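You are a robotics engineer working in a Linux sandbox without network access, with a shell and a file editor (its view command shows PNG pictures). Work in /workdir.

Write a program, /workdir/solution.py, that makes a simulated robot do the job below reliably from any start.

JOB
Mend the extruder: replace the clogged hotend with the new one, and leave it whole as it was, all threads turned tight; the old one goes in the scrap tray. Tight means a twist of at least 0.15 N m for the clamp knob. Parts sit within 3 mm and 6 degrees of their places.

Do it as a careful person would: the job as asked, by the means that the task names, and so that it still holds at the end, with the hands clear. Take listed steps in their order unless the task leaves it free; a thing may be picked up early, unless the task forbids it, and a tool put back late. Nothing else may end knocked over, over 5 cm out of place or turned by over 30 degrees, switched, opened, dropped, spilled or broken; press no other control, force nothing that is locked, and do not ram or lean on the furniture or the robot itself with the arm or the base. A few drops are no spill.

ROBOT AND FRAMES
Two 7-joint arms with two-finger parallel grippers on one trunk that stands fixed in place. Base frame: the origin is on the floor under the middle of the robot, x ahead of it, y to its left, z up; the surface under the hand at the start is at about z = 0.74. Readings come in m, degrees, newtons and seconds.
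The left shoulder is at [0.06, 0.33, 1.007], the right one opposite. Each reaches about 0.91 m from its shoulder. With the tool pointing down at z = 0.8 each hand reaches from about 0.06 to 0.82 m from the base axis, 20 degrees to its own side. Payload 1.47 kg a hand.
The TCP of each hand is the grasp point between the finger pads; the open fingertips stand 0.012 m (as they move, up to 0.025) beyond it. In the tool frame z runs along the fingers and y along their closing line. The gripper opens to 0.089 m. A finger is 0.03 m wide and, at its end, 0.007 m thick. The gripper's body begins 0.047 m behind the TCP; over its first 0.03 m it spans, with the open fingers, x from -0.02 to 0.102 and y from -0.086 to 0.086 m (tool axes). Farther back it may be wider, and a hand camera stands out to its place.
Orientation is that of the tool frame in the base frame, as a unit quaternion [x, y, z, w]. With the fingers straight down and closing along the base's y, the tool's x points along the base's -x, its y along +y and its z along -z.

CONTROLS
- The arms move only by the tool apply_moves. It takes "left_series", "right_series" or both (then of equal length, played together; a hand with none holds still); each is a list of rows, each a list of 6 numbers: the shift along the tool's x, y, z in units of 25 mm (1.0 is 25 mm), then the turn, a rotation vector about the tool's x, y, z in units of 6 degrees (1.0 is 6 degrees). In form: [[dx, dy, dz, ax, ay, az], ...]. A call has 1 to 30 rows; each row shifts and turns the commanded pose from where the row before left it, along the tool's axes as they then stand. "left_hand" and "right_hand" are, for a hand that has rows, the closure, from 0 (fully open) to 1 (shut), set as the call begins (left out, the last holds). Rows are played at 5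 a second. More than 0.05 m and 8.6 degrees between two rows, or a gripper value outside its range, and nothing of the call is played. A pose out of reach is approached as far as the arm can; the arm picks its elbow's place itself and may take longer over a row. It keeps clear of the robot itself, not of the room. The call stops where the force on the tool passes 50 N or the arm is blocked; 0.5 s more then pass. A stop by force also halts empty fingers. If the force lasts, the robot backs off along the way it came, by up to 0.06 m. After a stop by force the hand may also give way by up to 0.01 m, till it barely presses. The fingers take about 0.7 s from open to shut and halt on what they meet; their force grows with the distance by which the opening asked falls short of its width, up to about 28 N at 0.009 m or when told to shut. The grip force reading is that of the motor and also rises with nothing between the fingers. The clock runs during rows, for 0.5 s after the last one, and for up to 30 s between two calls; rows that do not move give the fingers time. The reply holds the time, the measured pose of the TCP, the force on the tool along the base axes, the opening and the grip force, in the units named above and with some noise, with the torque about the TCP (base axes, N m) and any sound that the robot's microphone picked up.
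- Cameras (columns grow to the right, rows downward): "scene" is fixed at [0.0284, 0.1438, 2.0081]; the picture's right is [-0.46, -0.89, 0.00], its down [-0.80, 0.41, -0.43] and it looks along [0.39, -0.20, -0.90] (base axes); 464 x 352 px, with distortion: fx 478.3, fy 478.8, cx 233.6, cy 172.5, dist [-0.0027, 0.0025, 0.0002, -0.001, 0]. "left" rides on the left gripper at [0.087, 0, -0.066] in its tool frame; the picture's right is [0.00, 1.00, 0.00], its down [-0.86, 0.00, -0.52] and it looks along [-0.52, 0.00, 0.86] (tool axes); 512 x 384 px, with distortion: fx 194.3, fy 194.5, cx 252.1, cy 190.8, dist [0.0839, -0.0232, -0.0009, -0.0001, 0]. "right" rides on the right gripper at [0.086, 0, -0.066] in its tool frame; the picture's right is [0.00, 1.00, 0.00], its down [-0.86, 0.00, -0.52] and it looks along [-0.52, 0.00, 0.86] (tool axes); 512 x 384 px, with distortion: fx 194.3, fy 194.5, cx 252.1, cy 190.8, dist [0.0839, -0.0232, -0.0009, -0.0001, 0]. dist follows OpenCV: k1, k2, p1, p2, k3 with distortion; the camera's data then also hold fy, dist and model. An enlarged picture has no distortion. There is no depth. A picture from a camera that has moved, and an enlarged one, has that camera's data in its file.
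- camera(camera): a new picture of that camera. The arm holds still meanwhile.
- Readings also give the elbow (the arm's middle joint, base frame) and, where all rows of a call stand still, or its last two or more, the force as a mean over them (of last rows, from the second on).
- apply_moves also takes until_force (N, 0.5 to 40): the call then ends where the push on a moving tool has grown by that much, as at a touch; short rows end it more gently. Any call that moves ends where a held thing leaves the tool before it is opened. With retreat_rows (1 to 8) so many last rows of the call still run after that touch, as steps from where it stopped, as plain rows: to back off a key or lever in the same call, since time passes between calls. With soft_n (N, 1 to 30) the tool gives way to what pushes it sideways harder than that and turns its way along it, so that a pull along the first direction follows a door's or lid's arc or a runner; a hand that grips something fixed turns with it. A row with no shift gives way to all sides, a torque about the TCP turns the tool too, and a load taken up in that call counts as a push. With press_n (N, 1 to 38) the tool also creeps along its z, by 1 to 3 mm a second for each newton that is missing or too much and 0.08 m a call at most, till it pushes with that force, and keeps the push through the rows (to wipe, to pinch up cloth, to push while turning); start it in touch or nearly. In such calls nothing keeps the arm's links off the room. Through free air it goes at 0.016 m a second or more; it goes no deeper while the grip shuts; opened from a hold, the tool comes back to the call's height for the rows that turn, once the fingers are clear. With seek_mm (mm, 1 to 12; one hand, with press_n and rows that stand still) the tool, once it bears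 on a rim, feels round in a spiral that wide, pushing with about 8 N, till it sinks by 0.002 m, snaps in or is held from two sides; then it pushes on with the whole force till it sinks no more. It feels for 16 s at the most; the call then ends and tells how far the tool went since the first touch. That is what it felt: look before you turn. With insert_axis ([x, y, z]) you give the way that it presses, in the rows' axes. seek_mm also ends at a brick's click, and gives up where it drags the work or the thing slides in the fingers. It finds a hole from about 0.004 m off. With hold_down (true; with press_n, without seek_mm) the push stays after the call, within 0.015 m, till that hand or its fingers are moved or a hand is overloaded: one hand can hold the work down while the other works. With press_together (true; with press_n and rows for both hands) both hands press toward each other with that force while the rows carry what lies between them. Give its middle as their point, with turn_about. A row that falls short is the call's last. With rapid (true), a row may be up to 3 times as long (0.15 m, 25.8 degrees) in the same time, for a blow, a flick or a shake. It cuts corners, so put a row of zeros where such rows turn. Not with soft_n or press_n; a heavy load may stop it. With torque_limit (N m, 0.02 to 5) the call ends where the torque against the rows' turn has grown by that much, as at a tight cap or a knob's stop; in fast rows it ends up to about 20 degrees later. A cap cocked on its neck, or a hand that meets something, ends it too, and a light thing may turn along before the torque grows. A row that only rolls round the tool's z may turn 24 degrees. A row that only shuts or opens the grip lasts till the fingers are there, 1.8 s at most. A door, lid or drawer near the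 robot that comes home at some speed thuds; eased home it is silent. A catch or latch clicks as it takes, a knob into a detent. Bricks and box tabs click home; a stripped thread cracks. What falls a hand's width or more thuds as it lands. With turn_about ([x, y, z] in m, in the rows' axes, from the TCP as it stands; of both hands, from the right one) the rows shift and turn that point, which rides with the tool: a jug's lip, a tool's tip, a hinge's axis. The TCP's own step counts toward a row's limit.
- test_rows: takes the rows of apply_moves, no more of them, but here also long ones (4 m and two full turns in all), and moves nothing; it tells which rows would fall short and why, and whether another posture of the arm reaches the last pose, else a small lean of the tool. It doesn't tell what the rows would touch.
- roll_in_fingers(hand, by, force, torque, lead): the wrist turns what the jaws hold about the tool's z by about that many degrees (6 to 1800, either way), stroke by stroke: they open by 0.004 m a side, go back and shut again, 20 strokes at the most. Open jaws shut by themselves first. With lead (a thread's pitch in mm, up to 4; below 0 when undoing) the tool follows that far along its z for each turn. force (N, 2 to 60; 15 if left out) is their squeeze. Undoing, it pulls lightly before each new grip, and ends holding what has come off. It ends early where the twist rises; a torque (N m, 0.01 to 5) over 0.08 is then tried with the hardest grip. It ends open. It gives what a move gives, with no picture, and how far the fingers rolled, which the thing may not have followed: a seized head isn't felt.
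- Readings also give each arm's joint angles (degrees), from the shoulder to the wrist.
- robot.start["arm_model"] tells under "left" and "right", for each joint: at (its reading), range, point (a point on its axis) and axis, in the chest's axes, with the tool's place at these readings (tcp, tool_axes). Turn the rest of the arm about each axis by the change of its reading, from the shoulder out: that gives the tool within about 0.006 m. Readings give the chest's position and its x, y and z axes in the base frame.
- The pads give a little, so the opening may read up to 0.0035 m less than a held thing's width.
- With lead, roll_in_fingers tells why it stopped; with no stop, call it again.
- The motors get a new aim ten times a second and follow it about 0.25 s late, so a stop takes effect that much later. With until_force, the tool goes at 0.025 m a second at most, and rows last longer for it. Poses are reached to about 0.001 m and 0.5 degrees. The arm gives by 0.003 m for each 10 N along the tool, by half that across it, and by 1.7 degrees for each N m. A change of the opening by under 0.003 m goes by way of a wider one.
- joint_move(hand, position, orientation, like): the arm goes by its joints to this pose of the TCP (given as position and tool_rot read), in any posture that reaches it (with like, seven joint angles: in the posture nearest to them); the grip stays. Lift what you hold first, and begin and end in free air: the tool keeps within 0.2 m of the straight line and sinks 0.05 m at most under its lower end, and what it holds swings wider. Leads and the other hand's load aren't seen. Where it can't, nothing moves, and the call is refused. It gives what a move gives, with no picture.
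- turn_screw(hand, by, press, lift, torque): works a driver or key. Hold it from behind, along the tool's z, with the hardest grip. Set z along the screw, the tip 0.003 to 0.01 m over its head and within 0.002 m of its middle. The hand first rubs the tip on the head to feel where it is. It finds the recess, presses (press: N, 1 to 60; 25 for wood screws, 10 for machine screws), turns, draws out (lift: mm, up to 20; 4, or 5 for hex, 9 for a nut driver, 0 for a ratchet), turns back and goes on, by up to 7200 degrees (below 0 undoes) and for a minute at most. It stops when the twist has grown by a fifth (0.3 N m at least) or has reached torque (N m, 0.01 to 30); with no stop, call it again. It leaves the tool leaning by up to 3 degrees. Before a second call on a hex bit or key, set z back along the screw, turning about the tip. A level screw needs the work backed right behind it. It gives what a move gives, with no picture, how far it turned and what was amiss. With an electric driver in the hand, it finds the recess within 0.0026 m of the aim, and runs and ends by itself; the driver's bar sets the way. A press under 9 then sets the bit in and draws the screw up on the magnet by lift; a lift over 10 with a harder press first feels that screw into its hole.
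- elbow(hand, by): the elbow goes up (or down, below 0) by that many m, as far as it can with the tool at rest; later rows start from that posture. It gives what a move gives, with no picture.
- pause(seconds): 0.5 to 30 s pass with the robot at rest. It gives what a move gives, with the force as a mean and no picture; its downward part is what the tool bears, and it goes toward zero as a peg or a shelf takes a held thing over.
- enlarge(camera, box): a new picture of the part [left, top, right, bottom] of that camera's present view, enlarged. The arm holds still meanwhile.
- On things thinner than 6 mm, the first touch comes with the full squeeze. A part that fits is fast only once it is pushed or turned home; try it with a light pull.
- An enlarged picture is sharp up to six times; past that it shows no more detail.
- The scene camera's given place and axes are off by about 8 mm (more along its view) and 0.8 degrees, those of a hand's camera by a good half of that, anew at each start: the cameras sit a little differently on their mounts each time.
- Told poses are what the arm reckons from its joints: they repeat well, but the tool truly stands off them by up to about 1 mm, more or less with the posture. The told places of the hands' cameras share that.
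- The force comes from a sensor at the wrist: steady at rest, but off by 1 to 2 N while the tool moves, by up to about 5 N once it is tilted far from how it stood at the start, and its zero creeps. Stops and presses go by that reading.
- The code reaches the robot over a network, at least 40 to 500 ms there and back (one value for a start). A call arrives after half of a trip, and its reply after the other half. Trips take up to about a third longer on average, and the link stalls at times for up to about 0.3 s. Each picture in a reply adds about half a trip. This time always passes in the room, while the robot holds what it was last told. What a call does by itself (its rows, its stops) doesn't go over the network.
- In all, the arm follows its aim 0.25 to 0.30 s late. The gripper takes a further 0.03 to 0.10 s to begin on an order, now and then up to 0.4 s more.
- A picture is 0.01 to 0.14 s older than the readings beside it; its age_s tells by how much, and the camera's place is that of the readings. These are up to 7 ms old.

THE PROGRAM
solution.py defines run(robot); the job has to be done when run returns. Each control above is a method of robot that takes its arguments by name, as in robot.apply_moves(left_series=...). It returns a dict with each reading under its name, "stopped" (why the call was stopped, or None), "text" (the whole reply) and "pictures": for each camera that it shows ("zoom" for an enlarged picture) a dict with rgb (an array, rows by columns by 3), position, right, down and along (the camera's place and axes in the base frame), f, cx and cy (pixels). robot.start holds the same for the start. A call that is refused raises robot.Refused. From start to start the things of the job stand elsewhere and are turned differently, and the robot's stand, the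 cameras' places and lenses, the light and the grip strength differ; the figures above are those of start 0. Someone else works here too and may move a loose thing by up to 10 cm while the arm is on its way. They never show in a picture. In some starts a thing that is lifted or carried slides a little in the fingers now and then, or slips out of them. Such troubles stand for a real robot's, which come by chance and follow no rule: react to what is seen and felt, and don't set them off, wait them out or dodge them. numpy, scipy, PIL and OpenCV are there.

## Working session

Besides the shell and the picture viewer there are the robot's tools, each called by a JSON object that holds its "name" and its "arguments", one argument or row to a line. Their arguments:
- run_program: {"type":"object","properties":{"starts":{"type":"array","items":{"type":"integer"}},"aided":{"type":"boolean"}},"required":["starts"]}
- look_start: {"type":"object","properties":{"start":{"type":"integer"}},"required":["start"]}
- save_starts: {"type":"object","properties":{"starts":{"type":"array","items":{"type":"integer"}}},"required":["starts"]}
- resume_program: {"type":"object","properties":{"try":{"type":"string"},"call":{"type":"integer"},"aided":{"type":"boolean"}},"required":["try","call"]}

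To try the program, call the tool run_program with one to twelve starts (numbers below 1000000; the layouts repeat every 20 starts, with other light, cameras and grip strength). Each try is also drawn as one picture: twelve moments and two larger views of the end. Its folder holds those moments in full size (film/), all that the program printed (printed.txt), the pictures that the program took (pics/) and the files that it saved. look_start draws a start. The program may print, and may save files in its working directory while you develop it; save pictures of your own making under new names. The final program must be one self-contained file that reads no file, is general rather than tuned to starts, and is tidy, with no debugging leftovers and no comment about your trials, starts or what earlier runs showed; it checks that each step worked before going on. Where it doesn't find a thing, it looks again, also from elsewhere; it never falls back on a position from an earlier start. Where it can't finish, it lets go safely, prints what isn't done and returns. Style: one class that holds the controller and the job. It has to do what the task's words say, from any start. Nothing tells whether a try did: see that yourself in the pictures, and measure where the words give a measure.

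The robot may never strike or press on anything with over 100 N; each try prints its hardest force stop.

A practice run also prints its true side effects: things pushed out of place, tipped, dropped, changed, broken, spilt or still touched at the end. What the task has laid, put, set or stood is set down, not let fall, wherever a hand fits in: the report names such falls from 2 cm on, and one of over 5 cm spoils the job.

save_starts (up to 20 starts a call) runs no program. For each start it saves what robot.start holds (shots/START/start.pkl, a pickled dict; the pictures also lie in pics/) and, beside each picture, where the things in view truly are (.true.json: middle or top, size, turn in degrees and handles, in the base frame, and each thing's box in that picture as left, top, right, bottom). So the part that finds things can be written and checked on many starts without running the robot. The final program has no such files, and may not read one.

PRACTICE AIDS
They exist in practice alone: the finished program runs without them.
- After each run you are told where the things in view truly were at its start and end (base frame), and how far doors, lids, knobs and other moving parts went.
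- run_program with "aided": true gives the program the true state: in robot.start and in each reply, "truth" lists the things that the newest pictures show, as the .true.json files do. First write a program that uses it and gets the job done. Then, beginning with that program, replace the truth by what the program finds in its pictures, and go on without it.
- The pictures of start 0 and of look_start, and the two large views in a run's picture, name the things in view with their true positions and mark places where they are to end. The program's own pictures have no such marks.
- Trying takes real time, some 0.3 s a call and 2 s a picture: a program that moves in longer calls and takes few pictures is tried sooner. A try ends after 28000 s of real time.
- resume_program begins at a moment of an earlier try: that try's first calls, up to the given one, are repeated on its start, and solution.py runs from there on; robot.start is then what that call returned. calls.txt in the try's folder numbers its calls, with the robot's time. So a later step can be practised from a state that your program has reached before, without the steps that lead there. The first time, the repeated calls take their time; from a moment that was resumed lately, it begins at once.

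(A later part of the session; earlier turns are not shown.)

{"name": "run_program", "arguments": {
  "starts": [37,38,39,42,43,44,45,46,47,48,49,50],
  "aided": true
}}

```text
start 37: the program ran to its end; ended at 671 s after 268 calls; force stops 0; side effects: none; picture: runs/015_start37/film.png
truly, at the start (base frame, m): extruder body middle [0.52, -0.202, 0.761], turned -75.0 degrees; new hotend middle [0.617, -0.08, 0.751], turned 89.0 degrees; hotend clamp middle [0.508, -0.205, 0.765], turned -75.0 degrees; fan shroud middle [0.487, -0.211, 0.766], turned -75.0 degrees; clamp knob middle [0.5, -0.177, 0.787], turned -75.0 degrees; clamp knob middle [0.515, -0.233, 0.787], turned -75.0 degrees; clogged hotend middle [0.481, -0.212, 0.759], turned -75.0 degrees; scrap top [0.563, 0.03, 0.744], turned 152.0 degrees; scrap tray middle [0.563, 0.03, 0.754], turned 152.0 degrees; leaflet middle [0.774, -0.119, 0.873], turned -92.0 degrees; plug-in relay middle [0.516, 0.325, 0.764], turned -90.0 degrees; terminal plug middle [0.564, 0.344, 0.759], turned -90.0 degrees; blade fuse middle [0.516, 0.37, 0.759], turned -90.0 degrees; thumb nut middle [0.661, 0.34, 0.751], turned 90.0 degrees; parts stand middle [0.54, 0.37, 0.748], turned -90.0 degrees
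truly, at the end (base frame, m): extruder body middle [0.519, -0.201, 0.761], turned -75.0 degrees; new hotend middle [0.48, -0.211, 0.759], turned -75.0 degrees; hotend clamp middle [0.507, -0.205, 0.765], turned -75.0 degrees; fan shroud middle [0.487, -0.211, 0.766], turned -75.0 degrees; clamp knob middle [0.499, -0.176, 0.787], turned 134.0 degrees; clamp knob middle [0.514, -0.232, 0.787], turned -119.0 degrees; clogged hotend middle [0.561, 0.027, 0.755], turned -55.0 degrees; scrap top [0.563, 0.03, 0.744], turned 152.0 degrees; scrap tray middle [0.563, 0.03, 0.754], turned 152.0 degrees; leaflet middle [0.774, -0.119, 0.873], turned -92.0 degrees; blade fuse middle [0.516, 0.415, 0.759], turned -90.0 degrees; blade fuse middle [0.516, 0.37, 0.759], turned -90.0 degrees; plug-in relay middle [0.516, 0.325, 0.764], turned -90.0 degrees; terminal plug middle [0.564, 0.396, 0.759], turned -90.0 degrees; parts stand middle [0.54, 0.37, 0.748], turned -90.0 degrees; terminal plug middle [0.564, 0.344, 0.759], turned -90.0 degrees
SLID new hotend True [  0   0   0   0   0 180] (call 126)
The left knob bears a twist of 0.21 N m.
The right knob bears a twist of 0.21 N m.
The extruder is mended, and the old hotend lies in the scrap tray.

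start 38: the program ran to its end; ended at 622 s after 265 calls; force stops 0; side effects: none; picture: runs/015_start38/film.png
truly, at the start (base frame, m): extruder body middle [0.693, -0.18, 0.761], turned -49.0 degrees; new hotend middle [0.709, -0.044, 0.751], turned 3.0 degrees; hotend clamp middle [0.683, -0.188, 0.765], turned -49.0 degrees; fan shroud middle [0.667, -0.203, 0.766], turned -49.0 degrees; clamp knob middle [0.664, -0.167, 0.787], turned -49.0 degrees; clamp knob middle [0.702, -0.21, 0.787], turned -49.0 degrees; clogged hotend middle [0.663, -0.206, 0.759], turned -49.0 degrees; scrap top [0.515, -0.19, 0.744], turned -19.0 degrees; plug-in relay middle [0.566, 0.175, 0.764], turned -90.0 degrees; blade fuse middle [0.566, 0.22, 0.759], turned -90.0 degrees; scrap tray middle [0.515, -0.19, 0.754], turned -19.0 degrees; terminal plug middle [0.614, 0.194, 0.759], turned -90.0 degrees; blade fuse middle [0.566, 0.265, 0.759], turned -90.0 degrees; parts stand middle [0.59, 0.22, 0.748], turned -90.0 degrees; terminal plug middle [0.614, 0.246, 0.759], turned -90.0 degrees
truly, at the end (base frame, m): extruder body middle [0.693, -0.179, 0.761], turned -49.0 degrees; new hotend middle [0.663, -0.205, 0.759], turned -49.0 degrees; hotend clamp middle [0.684, -0.188, 0.765], turned -49.0 degrees; fan shroud middle [0.668, -0.202, 0.766], turned -49.0 degrees; clamp knob middle [0.664, -0.165, 0.787], turned 129.0 degrees; clamp knob middle [0.702, -0.209, 0.787], turned -100.0 degrees; clogged hotend middle [0.514, -0.195, 0.755], turned -43.0 degrees; scrap top [0.515, -0.19, 0.744], turned -19.0 degrees; scrap tray middle [0.515, -0.19, 0.754], turned -19.0 degrees; leaflet middle [0.898, -0.265, 0.873], turned -84.0 degrees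; blade fuse middle [0.566, 0.265, 0.759], turned -90.0 degrees; blade fuse middle [0.566, 0.22, 0.759], turned -90.0 degrees; plug-in relay middle [0.566, 0.175, 0.764], turned -90.0 degrees; stepper driver middle [0.568, 0.622, 0.756], turned -96.0 degrees; thumb nut middle [0.711, 0.19, 0.751], turned 90.0 degrees; terminal plug middle [0.614, 0.246, 0.759], turned -90.0 degrees
FIND right left knob (after call 159)
The left knob bears a twist of 0.20 N m.
The right knob bears a twist of 0.21 N m.
The extruder is mended, and the old hotend lies in the scrap tray.

start 39: the program ran to its end; ended at 589 s after 260 calls; force stops 0; side effects: none; picture: runs/015_start39/film.png
truly, at the start (base frame, m): extruder body middle [0.603, -0.282, 0.761], turned -114.0 degrees; new hotend middle [0.522, -0.145, 0.751], turned -143.0 degrees; hotend clamp middle [0.592, -0.277, 0.765], turned -114.0 degrees; fan shroud middle [0.572, -0.268, 0.766], turned -114.0 degrees; clamp knob middle [0.603, -0.25, 0.787], turned -114.0 degrees; clamp knob middle [0.58, -0.303, 0.787], turned -114.0 degrees; clogged hotend middle [0.567, -0.266, 0.759], turned -114.0 degrees; scrap top [0.524, 0.014, 0.744], turned 97.0 degrees; scrap tray middle [0.524, 0.014, 0.754], turned 97.0 degrees; plug-in relay middle [0.516, 0.175, 0.764], turned -90.0 degrees; blade fuse middle [0.516, 0.22, 0.759], turned -90.0 degrees; terminal plug middle [0.564, 0.194, 0.759], turned -90.0 degrees; blade fuse middle [0.516, 0.265, 0.759], turned -90.0 degrees; parts stand middle [0.54, 0.22, 0.748], turned -90.0 degrees; terminal plug middle [0.564, 0.246, 0.759], turned -90.0 degrees; leaflet middle [0.803, -0.175, 0.873], turned -93.0 degrees
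truly, at the end (base frame, m): extruder body middle [0.602, -0.281, 0.761], turned -114.0 degrees; new hotend middle [0.566, -0.265, 0.759], turned -113.0 degrees; hotend clamp middle [0.592, -0.277, 0.765], turned -114.0 degrees; fan shroud middle [0.572, -0.268, 0.766], turned -114.0 degrees; clamp knob middle [0.603, -0.249, 0.787], turned 117.0 degrees; clamp knob middle [0.579, -0.302, 0.787], turned -168.0 degrees; clogged hotend middle [0.519, 0.014, 0.755], turned -76.0 degrees; scrap top [0.524, 0.014, 0.744], turned 97.0 degrees; leaflet middle [0.803, -0.175, 0.873], turned -93.0 degrees; scrap tray middle [0.524, 0.014, 0.754], turned 97.0 degrees; blade fuse middle [0.516, 0.265, 0.759], turned -90.0 degrees; blade fuse middle [0.516, 0.22, 0.759], turned -90.0 degrees; stepper driver middle [0.518, 0.622, 0.756], turned -96.0 degrees; terminal plug middle [0.564, 0.246, 0.759], turned -90.0 degrees; plug-in relay middle [0.516, 0.175, 0.764], turned -90.0 degrees; parts stand middle [0.54, 0.22, 0.748], turned -90.0 degrees
The left knob bears a twist of 0.21 N m.
The right knob bears a twist of 0.20 N m.
The extruder is mended, and the old hotend lies in the scrap tray.

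start 42: the program ran to its end; ended at 597 s after 256 calls; force stops 0; side effects: none; picture: runs/015_start42/film.png
truly, at the start (base frame, m): extruder body middle [0.657, -0.17, 0.761], turned -97.0 degrees; new hotend middle [0.633, -0.023, 0.751], turned 54.0 degrees; hotend clamp middle [0.644, -0.169, 0.765], turned -97.0 degrees; fan shroud middle [0.623, -0.166, 0.766], turned -97.0 degrees; clamp knob middle [0.648, -0.14, 0.787], turned -97.0 degrees; clamp knob middle [0.641, -0.197, 0.787], turned -97.0 degrees; clogged hotend middle [0.617, -0.165, 0.759], turned -97.0 degrees; scrap top [0.575, 0.13, 0.744], turned -90.0 degrees; scrap tray middle [0.575, 0.13, 0.754], turned -90.0 degrees; plug-in relay middle [0.566, 0.275, 0.764], turned -90.0 degrees; blade fuse middle [0.566, 0.32, 0.759], turned -90.0 degrees; terminal plug middle [0.614, 0.294, 0.759], turned -90.0 degrees
truly, at the end (base frame, m): extruder body middle [0.656, -0.169, 0.761], turned -97.0 degrees; new hotend middle [0.616, -0.165, 0.759], turned -97.0 degrees; hotend clamp middle [0.644, -0.168, 0.765], turned -97.0 degrees; fan shroud middle [0.622, -0.165, 0.766], turned -97.0 degrees; clamp knob middle [0.646, -0.139, 0.787], turned 139.0 degrees; clamp knob middle [0.64, -0.197, 0.787], turned -147.0 degrees; clogged hotend middle [0.578, 0.127, 0.755], turned -152.0 degrees; scrap top [0.575, 0.13, 0.744], turned -90.0 degrees; leaflet middle [0.877, -0.053, 0.873], turned -77.0 degrees; scrap tray middle [0.575, 0.13, 0.754], turned -90.0 degrees; blade fuse middle [0.566, 0.365, 0.759], turned -90.0 degrees; blade fuse middle [0.566, 0.32, 0.759], turned -90.0 degrees; plug-in relay middle [0.566, 0.275, 0.764], turned -90.0 degrees; terminal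 plug middle [0.614, 0.346, 0.759], turned -90.0 degrees; parts stand middle [0.59, 0.32, 0.748], turned -90.0 degrees; terminal plug middle [0.614, 0.294, 0.759], turned -90.0 degrees
The left knob bears a twist of 0.21 N m.
The right knob bears a twist of 0.20 N m.
The extruder is mended, and the old hotend lies in the scrap tray.

start 43: the program ran to its end; ended at 604 s after 270 calls; force stops 0; side effects: none; picture: runs/015_start43/film.png
truly, at the start (base frame, m): extruder body middle [0.559, -0.193, 0.761], turned -153.0 degrees; new hotend middle [0.467, -0.035, 0.751], turned -97.0 degrees; hotend clamp middle [0.553, -0.182, 0.765], turned -153.0 degrees; fan shroud middle [0.544, -0.163, 0.766], turned -153.0 degrees; clamp knob middle [0.579, -0.168, 0.787], turned -153.0 degrees; clamp knob middle [0.528, -0.195, 0.787], turned -153.0 degrees; clogged hotend middle [0.541, -0.157, 0.759], turned -153.0 degrees; scrap top [0.44, 0.083, 0.744], turned -57.0 degrees; scrap tray middle [0.44, 0.083, 0.754], turned -57.0 degrees; plug-in relay middle [0.516, 0.325, 0.764], turned -90.0 degrees; terminal plug middle [0.564, 0.344, 0.759], turned -90.0 degrees; blade fuse middle [0.516, 0.37, 0.759], turned -90.0 degrees; parts stand middle [0.54, 0.37, 0.748], turned -90.0 degrees; terminal plug middle [0.564, 0.396, 0.759], turned -90.0 degrees; thumb nut middle [0.661, 0.34, 0.751], turned 90.0 degrees; blade fuse middle [0.516, 0.415, 0.759], turned -90.0 degrees
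truly, at the end (base frame, m): extruder body middle [0.56, -0.192, 0.761], turned -152.0 degrees; new hotend middle [0.542, -0.157, 0.759], turned -153.0 degrees; hotend clamp middle [0.554, -0.182, 0.765], turned -153.0 degrees; fan shroud middle [0.544, -0.163, 0.766], turned -152.0 degrees; clamp knob middle [0.58, -0.168, 0.787], turned 152.0 degrees; clamp knob middle [0.528, -0.195, 0.787], turned 126.0 degrees; clogged hotend middle [0.437, 0.086, 0.755], turned -118.0 degrees; scrap top [0.44, 0.083, 0.744], turned -57.0 degrees; leaflet middle [0.82, -0.098, 0.873], turned -97.0 degrees; scrap tray middle [0.44, 0.083, 0.754], turned -57.0 degrees; blade fuse middle [0.516, 0.415, 0.759], turned -90.0 degrees; blade fuse middle [0.516, 0.37, 0.759], turned -90.0 degrees; plug-in relay middle [0.516, 0.325, 0.764], turned -90.0 degrees; terminal plug middle [0.564, 0.396, 0.759], turned -90.0 degrees; parts stand middle [0.54, 0.37, 0.748], turned -90.0 degrees; terminal plug middle [0.564, 0.344, 0.759], turned -90.0 degrees
FIND right left knob (after call 165)
The left knob bears a twist of 0.21 N m.
The right knob bears a twist of 0.21 N m.
The extruder is mended, and the old hotend lies in the scrap tray.

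start 44: the program ran to its end; ended at 619 s after 288 calls; force stops 0; side effects: none; picture: runs/015_start44/film.png
truly, at the start (base frame, m): extruder body middle [0.628, -0.088, 0.761], turned -19.0 degrees; new hotend middle [0.415, -0.01, 0.751], turned 65.0 degrees; hotend clamp middle [0.624, -0.1, 0.765], turned -19.0 degrees; fan shroud middle [0.617, -0.12, 0.766], turned -19.0 degrees; clamp knob middle [0.596, -0.09, 0.787], turned -19.0 degrees; clamp knob middle [0.651, -0.109, 0.787], turned -19.0 degrees; clogged hotend middle [0.615, -0.126, 0.759], turned -19.0 degrees; scrap top [0.525, 0.18, 0.744], turned -90.0 degrees; scrap tray middle [0.525, 0.18, 0.754], turned -90.0 degrees; plug-in relay middle [0.516, 0.325, 0.764], turned -90.0 degrees; blade fuse middle [0.516, 0.37, 0.759], turned -90.0 degrees; terminal plug middle [0.564, 0.344, 0.759], turned -90.0 degrees; leaflet middle [0.86, -0.064, 0.873], turned -90.0 degrees; parts stand middle [0.54, 0.37, 0.748], turned -90.0 degrees
truly, at the end (base frame, m): extruder body middle [0.628, -0.088, 0.761], turned -19.0 degrees; new hotend middle [0.615, -0.125, 0.759], turned -19.0 degrees; hotend clamp middle [0.624, -0.099, 0.765], turned -20.0 degrees; fan shroud middle [0.617, -0.119, 0.766], turned -20.0 degrees; clamp knob middle [0.597, -0.09, 0.787], turned 148.0 degrees; clamp knob middle [0.651, -0.109, 0.787], turned -95.0 degrees; clogged hotend middle [0.524, 0.18, 0.755], turned -161.0 degrees; scrap top [0.525, 0.18, 0.744], turned -90.0 degrees; leaflet middle [0.86, -0.064, 0.873], turned -90.0 degrees; blade fuse middle [0.516, 0.415, 0.759], turned -90.0 degrees; blade fuse middle [0.516, 0.37, 0.759], turned -90.0 degrees; plug-in relay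 middle [0.516, 0.325, 0.764], turned -90.0 degrees; scrap tray middle [0.525, 0.18, 0.754], turned -90.0 degrees; terminal plug middle [0.564, 0.396, 0.759], turned -90.0 degrees; parts stand middle [0.54, 0.37, 0.748], turned -90.0 degrees; terminal plug middle [0.564, 0.344, 0.759], turned -90.0 degrees
The left knob bears a twist of 0.21 N m.
The right knob bears a twist of 0.20 N m.
The extruder is mended, and the old hotend lies in the scrap tray.

start 45: the program ran to its end; ended at 664 s after 287 calls; force stops 0; side effects: none; picture: runs/015_start45/film.png
truly, at the start (base frame, m): extruder body middle [0.532, -0.161, 0.761], turned -127.0 degrees; new hotend middle [0.576, 0.057, 0.751], turned -29.0 degrees; hotend clamp middle [0.522, -0.154, 0.765], turned -127.0 degrees; fan shroud middle [0.504, -0.141, 0.766], turned -127.0 degrees; clamp knob middle [0.539, -0.131, 0.787], turned -127.0 degrees; clamp knob middle [0.504, -0.177, 0.787], turned -127.0 degrees; clogged hotend middle [0.5, -0.137, 0.759], turned -127.0 degrees; scrap top [0.525, 0.18, 0.744], turned -90.0 degrees; scrap tray middle [0.525, 0.18, 0.754], turned -90.0 degrees; plug-in relay middle [0.516, 0.325, 0.764], turned -90.0 degrees; terminal plug middle [0.564, 0.344, 0.759], turned -90.0 degrees; blade fuse middle [0.516, 0.37, 0.759], turned -90.0 degrees; parts stand middle [0.54, 0.37, 0.748], turned -90.0 degrees; terminal plug middle [0.564, 0.396, 0.759], turned -90.0 degrees; blade fuse middle [0.516, 0.415, 0.759], turned -90.0 degrees; thumb nut middle [0.661, 0.34, 0.751], turned 90.0 degrees
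truly, at the end (base frame, m): extruder body middle [0.531, -0.161, 0.761], turned -128.0 degrees; new hotend middle [0.499, -0.137, 0.759], turned -128.0 degrees; hotend clamp middle [0.521, -0.154, 0.765], turned -128.0 degrees; fan shroud middle [0.505, -0.14, 0.766], turned -128.0 degrees; clamp knob middle [0.539, -0.131, 0.787], turned 139.0 degrees; clamp knob middle [0.503, -0.177, 0.787], turned 158.0 degrees; clogged hotend middle [0.523, 0.181, 0.755], turned -162.0 degrees; scrap top [0.525, 0.18, 0.744], turned -90.0 degrees; leaflet middle [0.821, -0.118, 0.873], turned -103.0 degrees; blade fuse middle [0.516, 0.415, 0.759], turned -90.0 degrees; blade fuse middle [0.516, 0.37, 0.759], turned -90.0 degrees; plug-in relay middle [0.516, 0.325, 0.764], turned -90.0 degrees; scrap tray middle [0.525, 0.18, 0.754], turned -90.0 degrees; terminal plug middle [0.564, 0.396, 0.759], turned -90.0 degrees; parts stand middle [0.54, 0.37, 0.748], turned -90.0 degrees; terminal plug middle [0.564, 0.344, 0.759], turned -90.0 degrees
The left knob bears a twist of 0.21 N m.
The right knob bears a twist of 0.21 N m.
The extruder is mended, and the old hotend lies in the scrap tray.

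start 46: the program ran to its end; ended at 672 s after 283 calls; force stops 0; side effects: none; picture: runs/015_start46/film.png
truly, at the start (base frame, m): extruder body middle [0.469, -0.126, 0.761], turned -93.0 degrees; new hotend middle [0.48, 0.109, 0.751], turned 91.0 degrees; hotend clamp middle [0.457, -0.125, 0.765], turned -93.0 degrees; fan shroud middle [0.435, -0.124, 0.766], turned -93.0 degrees; clamp knob middle [0.458, -0.096, 0.787], turned -93.0 degrees; clamp knob middle [0.456, -0.154, 0.787], turned -93.0 degrees; clogged hotend middle [0.43, -0.124, 0.759], turned -93.0 degrees; scrap top [0.607, 0.03, 0.744], turned 91.0 degrees; plug-in relay middle [0.516, 0.325, 0.764], turned -90.0 degrees; scrap tray middle [0.607, 0.03, 0.754], turned 91.0 degrees; terminal plug middle [0.564, 0.344, 0.759], turned -90.0 degrees; blade fuse middle [0.516, 0.37, 0.759], turned -90.0 degrees; parts stand middle [0.54, 0.37, 0.748], turned -90.0 degrees; terminal plug middle [0.564, 0.396, 0.759], turned -90.0 degrees; blade fuse middle [0.516, 0.415, 0.759], turned -90.0 degrees; leaflet middle [0.812, -0.075, 0.873], turned -94.0 degrees
truly, at the end (base frame, m): extruder body middle [0.469, -0.125, 0.761], turned -93.0 degrees; new hotend middle [0.43, -0.123, 0.759], turned -92.0 degrees; hotend clamp middle [0.457, -0.125, 0.765], turned -93.0 degrees; fan shroud middle [0.436, -0.124, 0.766], turned -93.0 degrees; clamp knob middle [0.458, -0.095, 0.787], turned 148.0 degrees; clamp knob middle [0.456, -0.153, 0.787], turned -160.0 degrees; clogged hotend middle [0.603, 0.03, 0.755], turned -87.0 degrees; scrap top [0.607, 0.03, 0.744], turned 91.0 degrees; scrap tray middle [0.607, 0.03, 0.754], turned 91.0 degrees; blade fuse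 middle [0.516, 0.415, 0.759], turned -90.0 degrees; blade fuse middle [0.516, 0.37, 0.759], turned -90.0 degrees; plug-in relay middle [0.516, 0.325, 0.764], turned -90.0 degrees; terminal plug middle [0.564, 0.396, 0.759], turned -90.0 degrees; parts stand middle [0.54, 0.37, 0.748], turned -90.0 degrees; terminal plug middle [0.564, 0.344, 0.759], turned -90.0 degrees; leaflet middle [0.812, -0.075, 0.873], turned -94.0 degrees
SLID new hotend True [  0   1   1   0   0 180] (call 145)
The left knob bears a twist of 0.21 N m.
The right knob bears a twist of 0.21 N m.
The extruder is mended, and the old hotend lies in the scrap tray.

start 47: the program ran to its end; ended at 638 s after 283 calls; force stops 0; side effects: none; picture: runs/015_start47/film.png
truly, at the start (base frame, m): extruder body middle [0.623, -0.154, 0.761], turned -27.0 degrees; new hotend middle [0.666, 0.0, 0.751], turned 166.0 degrees; hotend clamp middle [0.618, -0.166, 0.765], turned -27.0 degrees; fan shroud middle [0.608, -0.185, 0.766], turned -27.0 degrees; clamp knob middle [0.592, -0.153, 0.787], turned -27.0 degrees; clamp knob middle [0.644, -0.179, 0.787], turned -27.0 degrees; clogged hotend middle [0.605, -0.19, 0.759], turned -27.0 degrees; scrap top [0.575, 0.18, 0.744], turned -90.0 degrees; scrap tray middle [0.575, 0.18, 0.754], turned -90.0 degrees; plug-in relay middle [0.566, 0.325, 0.764], turned -90.0 degrees
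truly, at the end (base frame, m): extruder body middle [0.623, -0.155, 0.761], turned -26.0 degrees; new hotend middle [0.606, -0.19, 0.759], turned -27.0 degrees; hotend clamp middle [0.618, -0.165, 0.765], turned -26.0 degrees; fan shroud middle [0.609, -0.184, 0.766], turned -26.0 degrees; clamp knob middle [0.592, -0.153, 0.787], turned 136.0 degrees; clamp knob middle [0.644, -0.179, 0.787], turned -104.0 degrees; clogged hotend middle [0.574, 0.176, 0.755], turned -18.0 degrees; scrap top [0.575, 0.18, 0.744], turned -90.0 degrees; leaflet middle [0.811, -0.038, 0.873], turned -90.0 degrees; blade fuse middle [0.566, 0.415, 0.759], turned -90.0 degrees; blade fuse middle [0.566, 0.37, 0.759], turned -90.0 degrees; plug-in relay middle [0.566, 0.325, 0.764], turned -90.0 degrees; terminal plug middle [0.614, 0.396, 0.759], turned -90.0 degrees; parts stand middle [0.59, 0.37, 0.748], turned -90.0 degrees; terminal plug middle [0.614, 0.344, 0.759], turned -90.0 degrees; scrap tray middle [0.575, 0.18, 0.754], turned -90.0 degrees
SLID old hotend True [  1  -1  -1  -1   0 180] (call 135)
The left knob bears a twist of 0.20 N m.
The right knob bears a twist of 0.21 N m.
The extruder is mended, and the old hotend lies in the scrap tray.

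start 48: the program ran to its end; ended at 700 s after 339 calls; force stops 0; side effects: none; picture: runs/015_start48/film.png
truly, at the start (base frame, m): extruder body middle [0.684, -0.086, 0.761], turned -109.0 degrees; new hotend middle [0.555, -0.057, 0.751], turned 130.0 degrees; hotend clamp middle [0.672, -0.082, 0.765], turned -109.0 degrees; fan shroud middle [0.652, -0.075, 0.766], turned -109.0 degrees; clamp knob middle [0.682, -0.055, 0.787], turned -109.0 degrees; clamp knob middle [0.663, -0.11, 0.787], turned -109.0 degrees; clogged hotend middle [0.646, -0.073, 0.759], turned -109.0 degrees; scrap top [0.622, 0.107, 0.744], turned 131.0 degrees; plug-in relay middle [0.566, 0.275, 0.764], turned -90.0 degrees; scrap tray middle [0.622, 0.107, 0.754], turned 131.0 degrees; blade fuse middle [0.566, 0.32, 0.759], turned -90.0 degrees; terminal plug middle [0.614, 0.294, 0.759], turned -90.0 degrees; parts stand middle [0.59, 0.32, 0.748], turned -90.0 degrees; blade fuse middle [0.566, 0.365, 0.759], turned -90.0 degrees; terminal plug middle [0.614, 0.346, 0.759], turned -90.0 degrees; thumb nut middle [0.711, 0.29, 0.751], turned 90.0 degrees
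truly, at the end (base frame, m): extruder body middle [0.684, -0.087, 0.761], turned -108.0 degrees; new hotend middle [0.646, -0.076, 0.759], turned -108.0 degrees; hotend clamp middle [0.673, -0.083, 0.765], turned -108.0 degrees; fan shroud middle [0.652, -0.077, 0.766], turned -108.0 degrees; clamp knob middle [0.681, -0.056, 0.787], turned 159.0 degrees; clamp knob middle [0.663, -0.111, 0.787], turned 179.0 degrees; clogged hotend middle [0.627, 0.107, 0.755], turned -77.0 degrees; scrap top [0.623, 0.106, 0.744], turned 131.0 degrees; scrap tray middle [0.623, 0.106, 0.754], turned 131.0 degrees; leaflet middle [0.883, -0.067, 0.873], turned -83.0 degrees; blade fuse middle [0.566, 0.365, 0.759], turned -90.0 degrees; blade fuse middle [0.566, 0.32, 0.759], turned -90.0 degrees; plug-in relay middle [0.566, 0.275, 0.764], turned -90.0 degrees; terminal plug middle [0.614, 0.294, 0.759], turned -90.0 degrees; thumb nut middle [0.711, 0.29, 0.751], turned 90.0 degrees; terminal plug middle [0.614, 0.346, 0.759], turned -90.0 degrees
SLID old hotend True [   5    1    0    1    0 -180] (call 143)
SLID old hotend True [   4    2    2    2    0 -180] (call 148)
SLID old hotend True [  10    2    3    5    0 -180] (call 153)
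SLID old hotend True [  10    2    3    5    0 -180] (call 158)
SLID old hotend True [   8    2    2    5    0 -180] (call 163)
SLID old hotend True [  10    2    3    6    0 -180] (call 168)
SLID old hotend True [   9    2    4    7    0 -179] (call 173)
FIND right shroud (after call 221)
The left knob bears a twist of 0.20 N m.
The right knob bears a twist of 0.22 N m.
The extruder is mended, and the old hotend lies in the scrap tray.

start 49: the program ran to its end; ended at 672 s after 306 calls; force stops 0; side effects: none; picture: runs/015_start49/film.png
truly, at the start (base frame, m): extruder body middle [0.719, -0.132, 0.761], turned -89.0 degrees; new hotend middle [0.661, 0.019, 0.751], turned 148.0 degrees; hotend clamp middle [0.707, -0.133, 0.765], turned -89.0 degrees; fan shroud middle [0.685, -0.133, 0.766], turned -89.0 degrees; clamp knob middle [0.706, -0.104, 0.787], turned -89.0 degrees; clamp knob middle [0.707, -0.162, 0.787], turned -89.0 degrees; clogged hotend middle [0.679, -0.133, 0.759], turned -89.0 degrees; scrap top [0.675, 0.18, 0.744], turned -90.0 degrees; scrap tray middle [0.675, 0.18, 0.754], turned -90.0 degrees; plug-in relay middle [0.666, 0.325, 0.764], turned -90.0 degrees; blade fuse middle [0.666, 0.37, 0.759], turned -90.0 degrees; terminal plug middle [0.714, 0.344, 0.759], turned -90.0 degrees; parts stand middle [0.69, 0.37, 0.748], turned -90.0 degrees; blade fuse middle [0.666, 0.415, 0.759], turned -90.0 degrees; terminal plug middle [0.714, 0.396, 0.759], turned -90.0 degrees
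truly, at the end (base frame, m): extruder body middle [0.719, -0.132, 0.761], turned -89.0 degrees; new hotend middle [0.679, -0.133, 0.759], turned -89.0 degrees; hotend clamp middle [0.707, -0.133, 0.765], turned -89.0 degrees; fan shroud middle [0.685, -0.133, 0.766], turned -89.0 degrees; clamp knob middle [0.706, -0.103, 0.787], turned 154.0 degrees; clamp knob middle [0.707, -0.161, 0.787], turned -154.0 degrees; clogged hotend middle [0.674, 0.176, 0.755], turned -42.0 degrees; scrap top [0.675, 0.18, 0.744], turned -90.0 degrees; leaflet middle [0.958, 0.035, 0.873], turned -73.0 degrees; scrap tray middle [0.675, 0.18, 0.754], turned -90.0 degrees; blade fuse middle [0.666, 0.415, 0.759], turned -90.0 degrees; blade fuse middle [0.666, 0.37, 0.759], turned -90.0 degrees; plug-in relay middle [0.666, 0.325, 0.764], turned -90.0 degrees
SLID old hotend True [   0    0   -1    0    0 -179] (call 143)
The left knob bears a twist of 0.21 N m.
The right knob bears a twist of 0.20 N m.
The extruder is mended, and the old hotend lies in the scrap tray.

start 50: the program ran to its end; ended at 568 s after 265 calls; force stops 0; side effects: none; picture: runs/015_start50/film.png
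truly, at the start (base frame, m): extruder body middle [0.55, -0.281, 0.761], turned -99.0 degrees; new hotend middle [0.406, -0.17, 0.751], turned 48.0 degrees; hotend clamp middle [0.538, -0.279, 0.765], turned -99.0 degrees; fan shroud middle [0.516, -0.276, 0.766], turned -99.0 degrees; clamp knob middle [0.542, -0.25, 0.787], turned -99.0 degrees; clamp knob middle [0.533, -0.308, 0.787], turned -99.0 degrees; clogged hotend middle [0.511, -0.275, 0.759], turned -99.0 degrees; scrap top [0.572, -0.065, 0.744], turned 54.0 degrees; scrap tray middle [0.572, -0.065, 0.754], turned 54.0 degrees; plug-in relay middle [0.516, 0.175, 0.764], turned -90.0 degrees; terminal plug middle [0.564, 0.194, 0.759], turned -90.0 degrees; blade fuse middle [0.516, 0.22, 0.759], turned -90.0 degrees; parts stand middle [0.54, 0.22, 0.748], turned -90.0 degrees; terminal plug middle [0.564, 0.246, 0.759], turned -90.0 degrees; blade fuse middle [0.516, 0.265, 0.759], turned -90.0 degrees; thumb nut middle [0.661, 0.19, 0.751], turned 90.0 degrees
truly, at the end (base frame, m): extruder body middle [0.551, -0.28, 0.761], turned -100.0 degrees; new hotend middle [0.512, -0.273, 0.759], turned -100.0 degrees; hotend clamp middle [0.539, -0.279, 0.765], turned -100.0 degrees; fan shroud middle [0.518, -0.276, 0.766], turned -100.0 degrees; clamp knob middle [0.543, -0.25, 0.787], turned 125.0 degrees; clamp knob middle [0.534, -0.307, 0.787], turned -141.0 degrees; clogged hotend middle [0.569, -0.065, 0.755], turned -76.0 degrees; scrap top [0.572, -0.065, 0.744], turned 54.0 degrees; scrap tray middle [0.572, -0.065, 0.754], turned 54.0 degrees; leaflet middle [0.812, -0.108, 0.873], turned -102.0 degrees; blade fuse middle [0.516, 0.265, 0.759], turned -90.0 degrees; blade fuse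 middle [0.516, 0.22, 0.759], turned -90.0 degrees; terminal plug middle [0.564, 0.246, 0.759], turned -90.0 degrees; plug-in relay middle [0.516, 0.175, 0.764], turned -90.0 degrees; parts stand middle [0.54, 0.22, 0.748], turned -90.0 degrees; terminal plug middle [0.564, 0.194, 0.759], turned -90.0 degrees
The left knob bears a twist of 0.20 N m.
The right knob bears a twist of 0.21 N m.
The extruder is mended, and the old hotend lies in the scrap tray.
```

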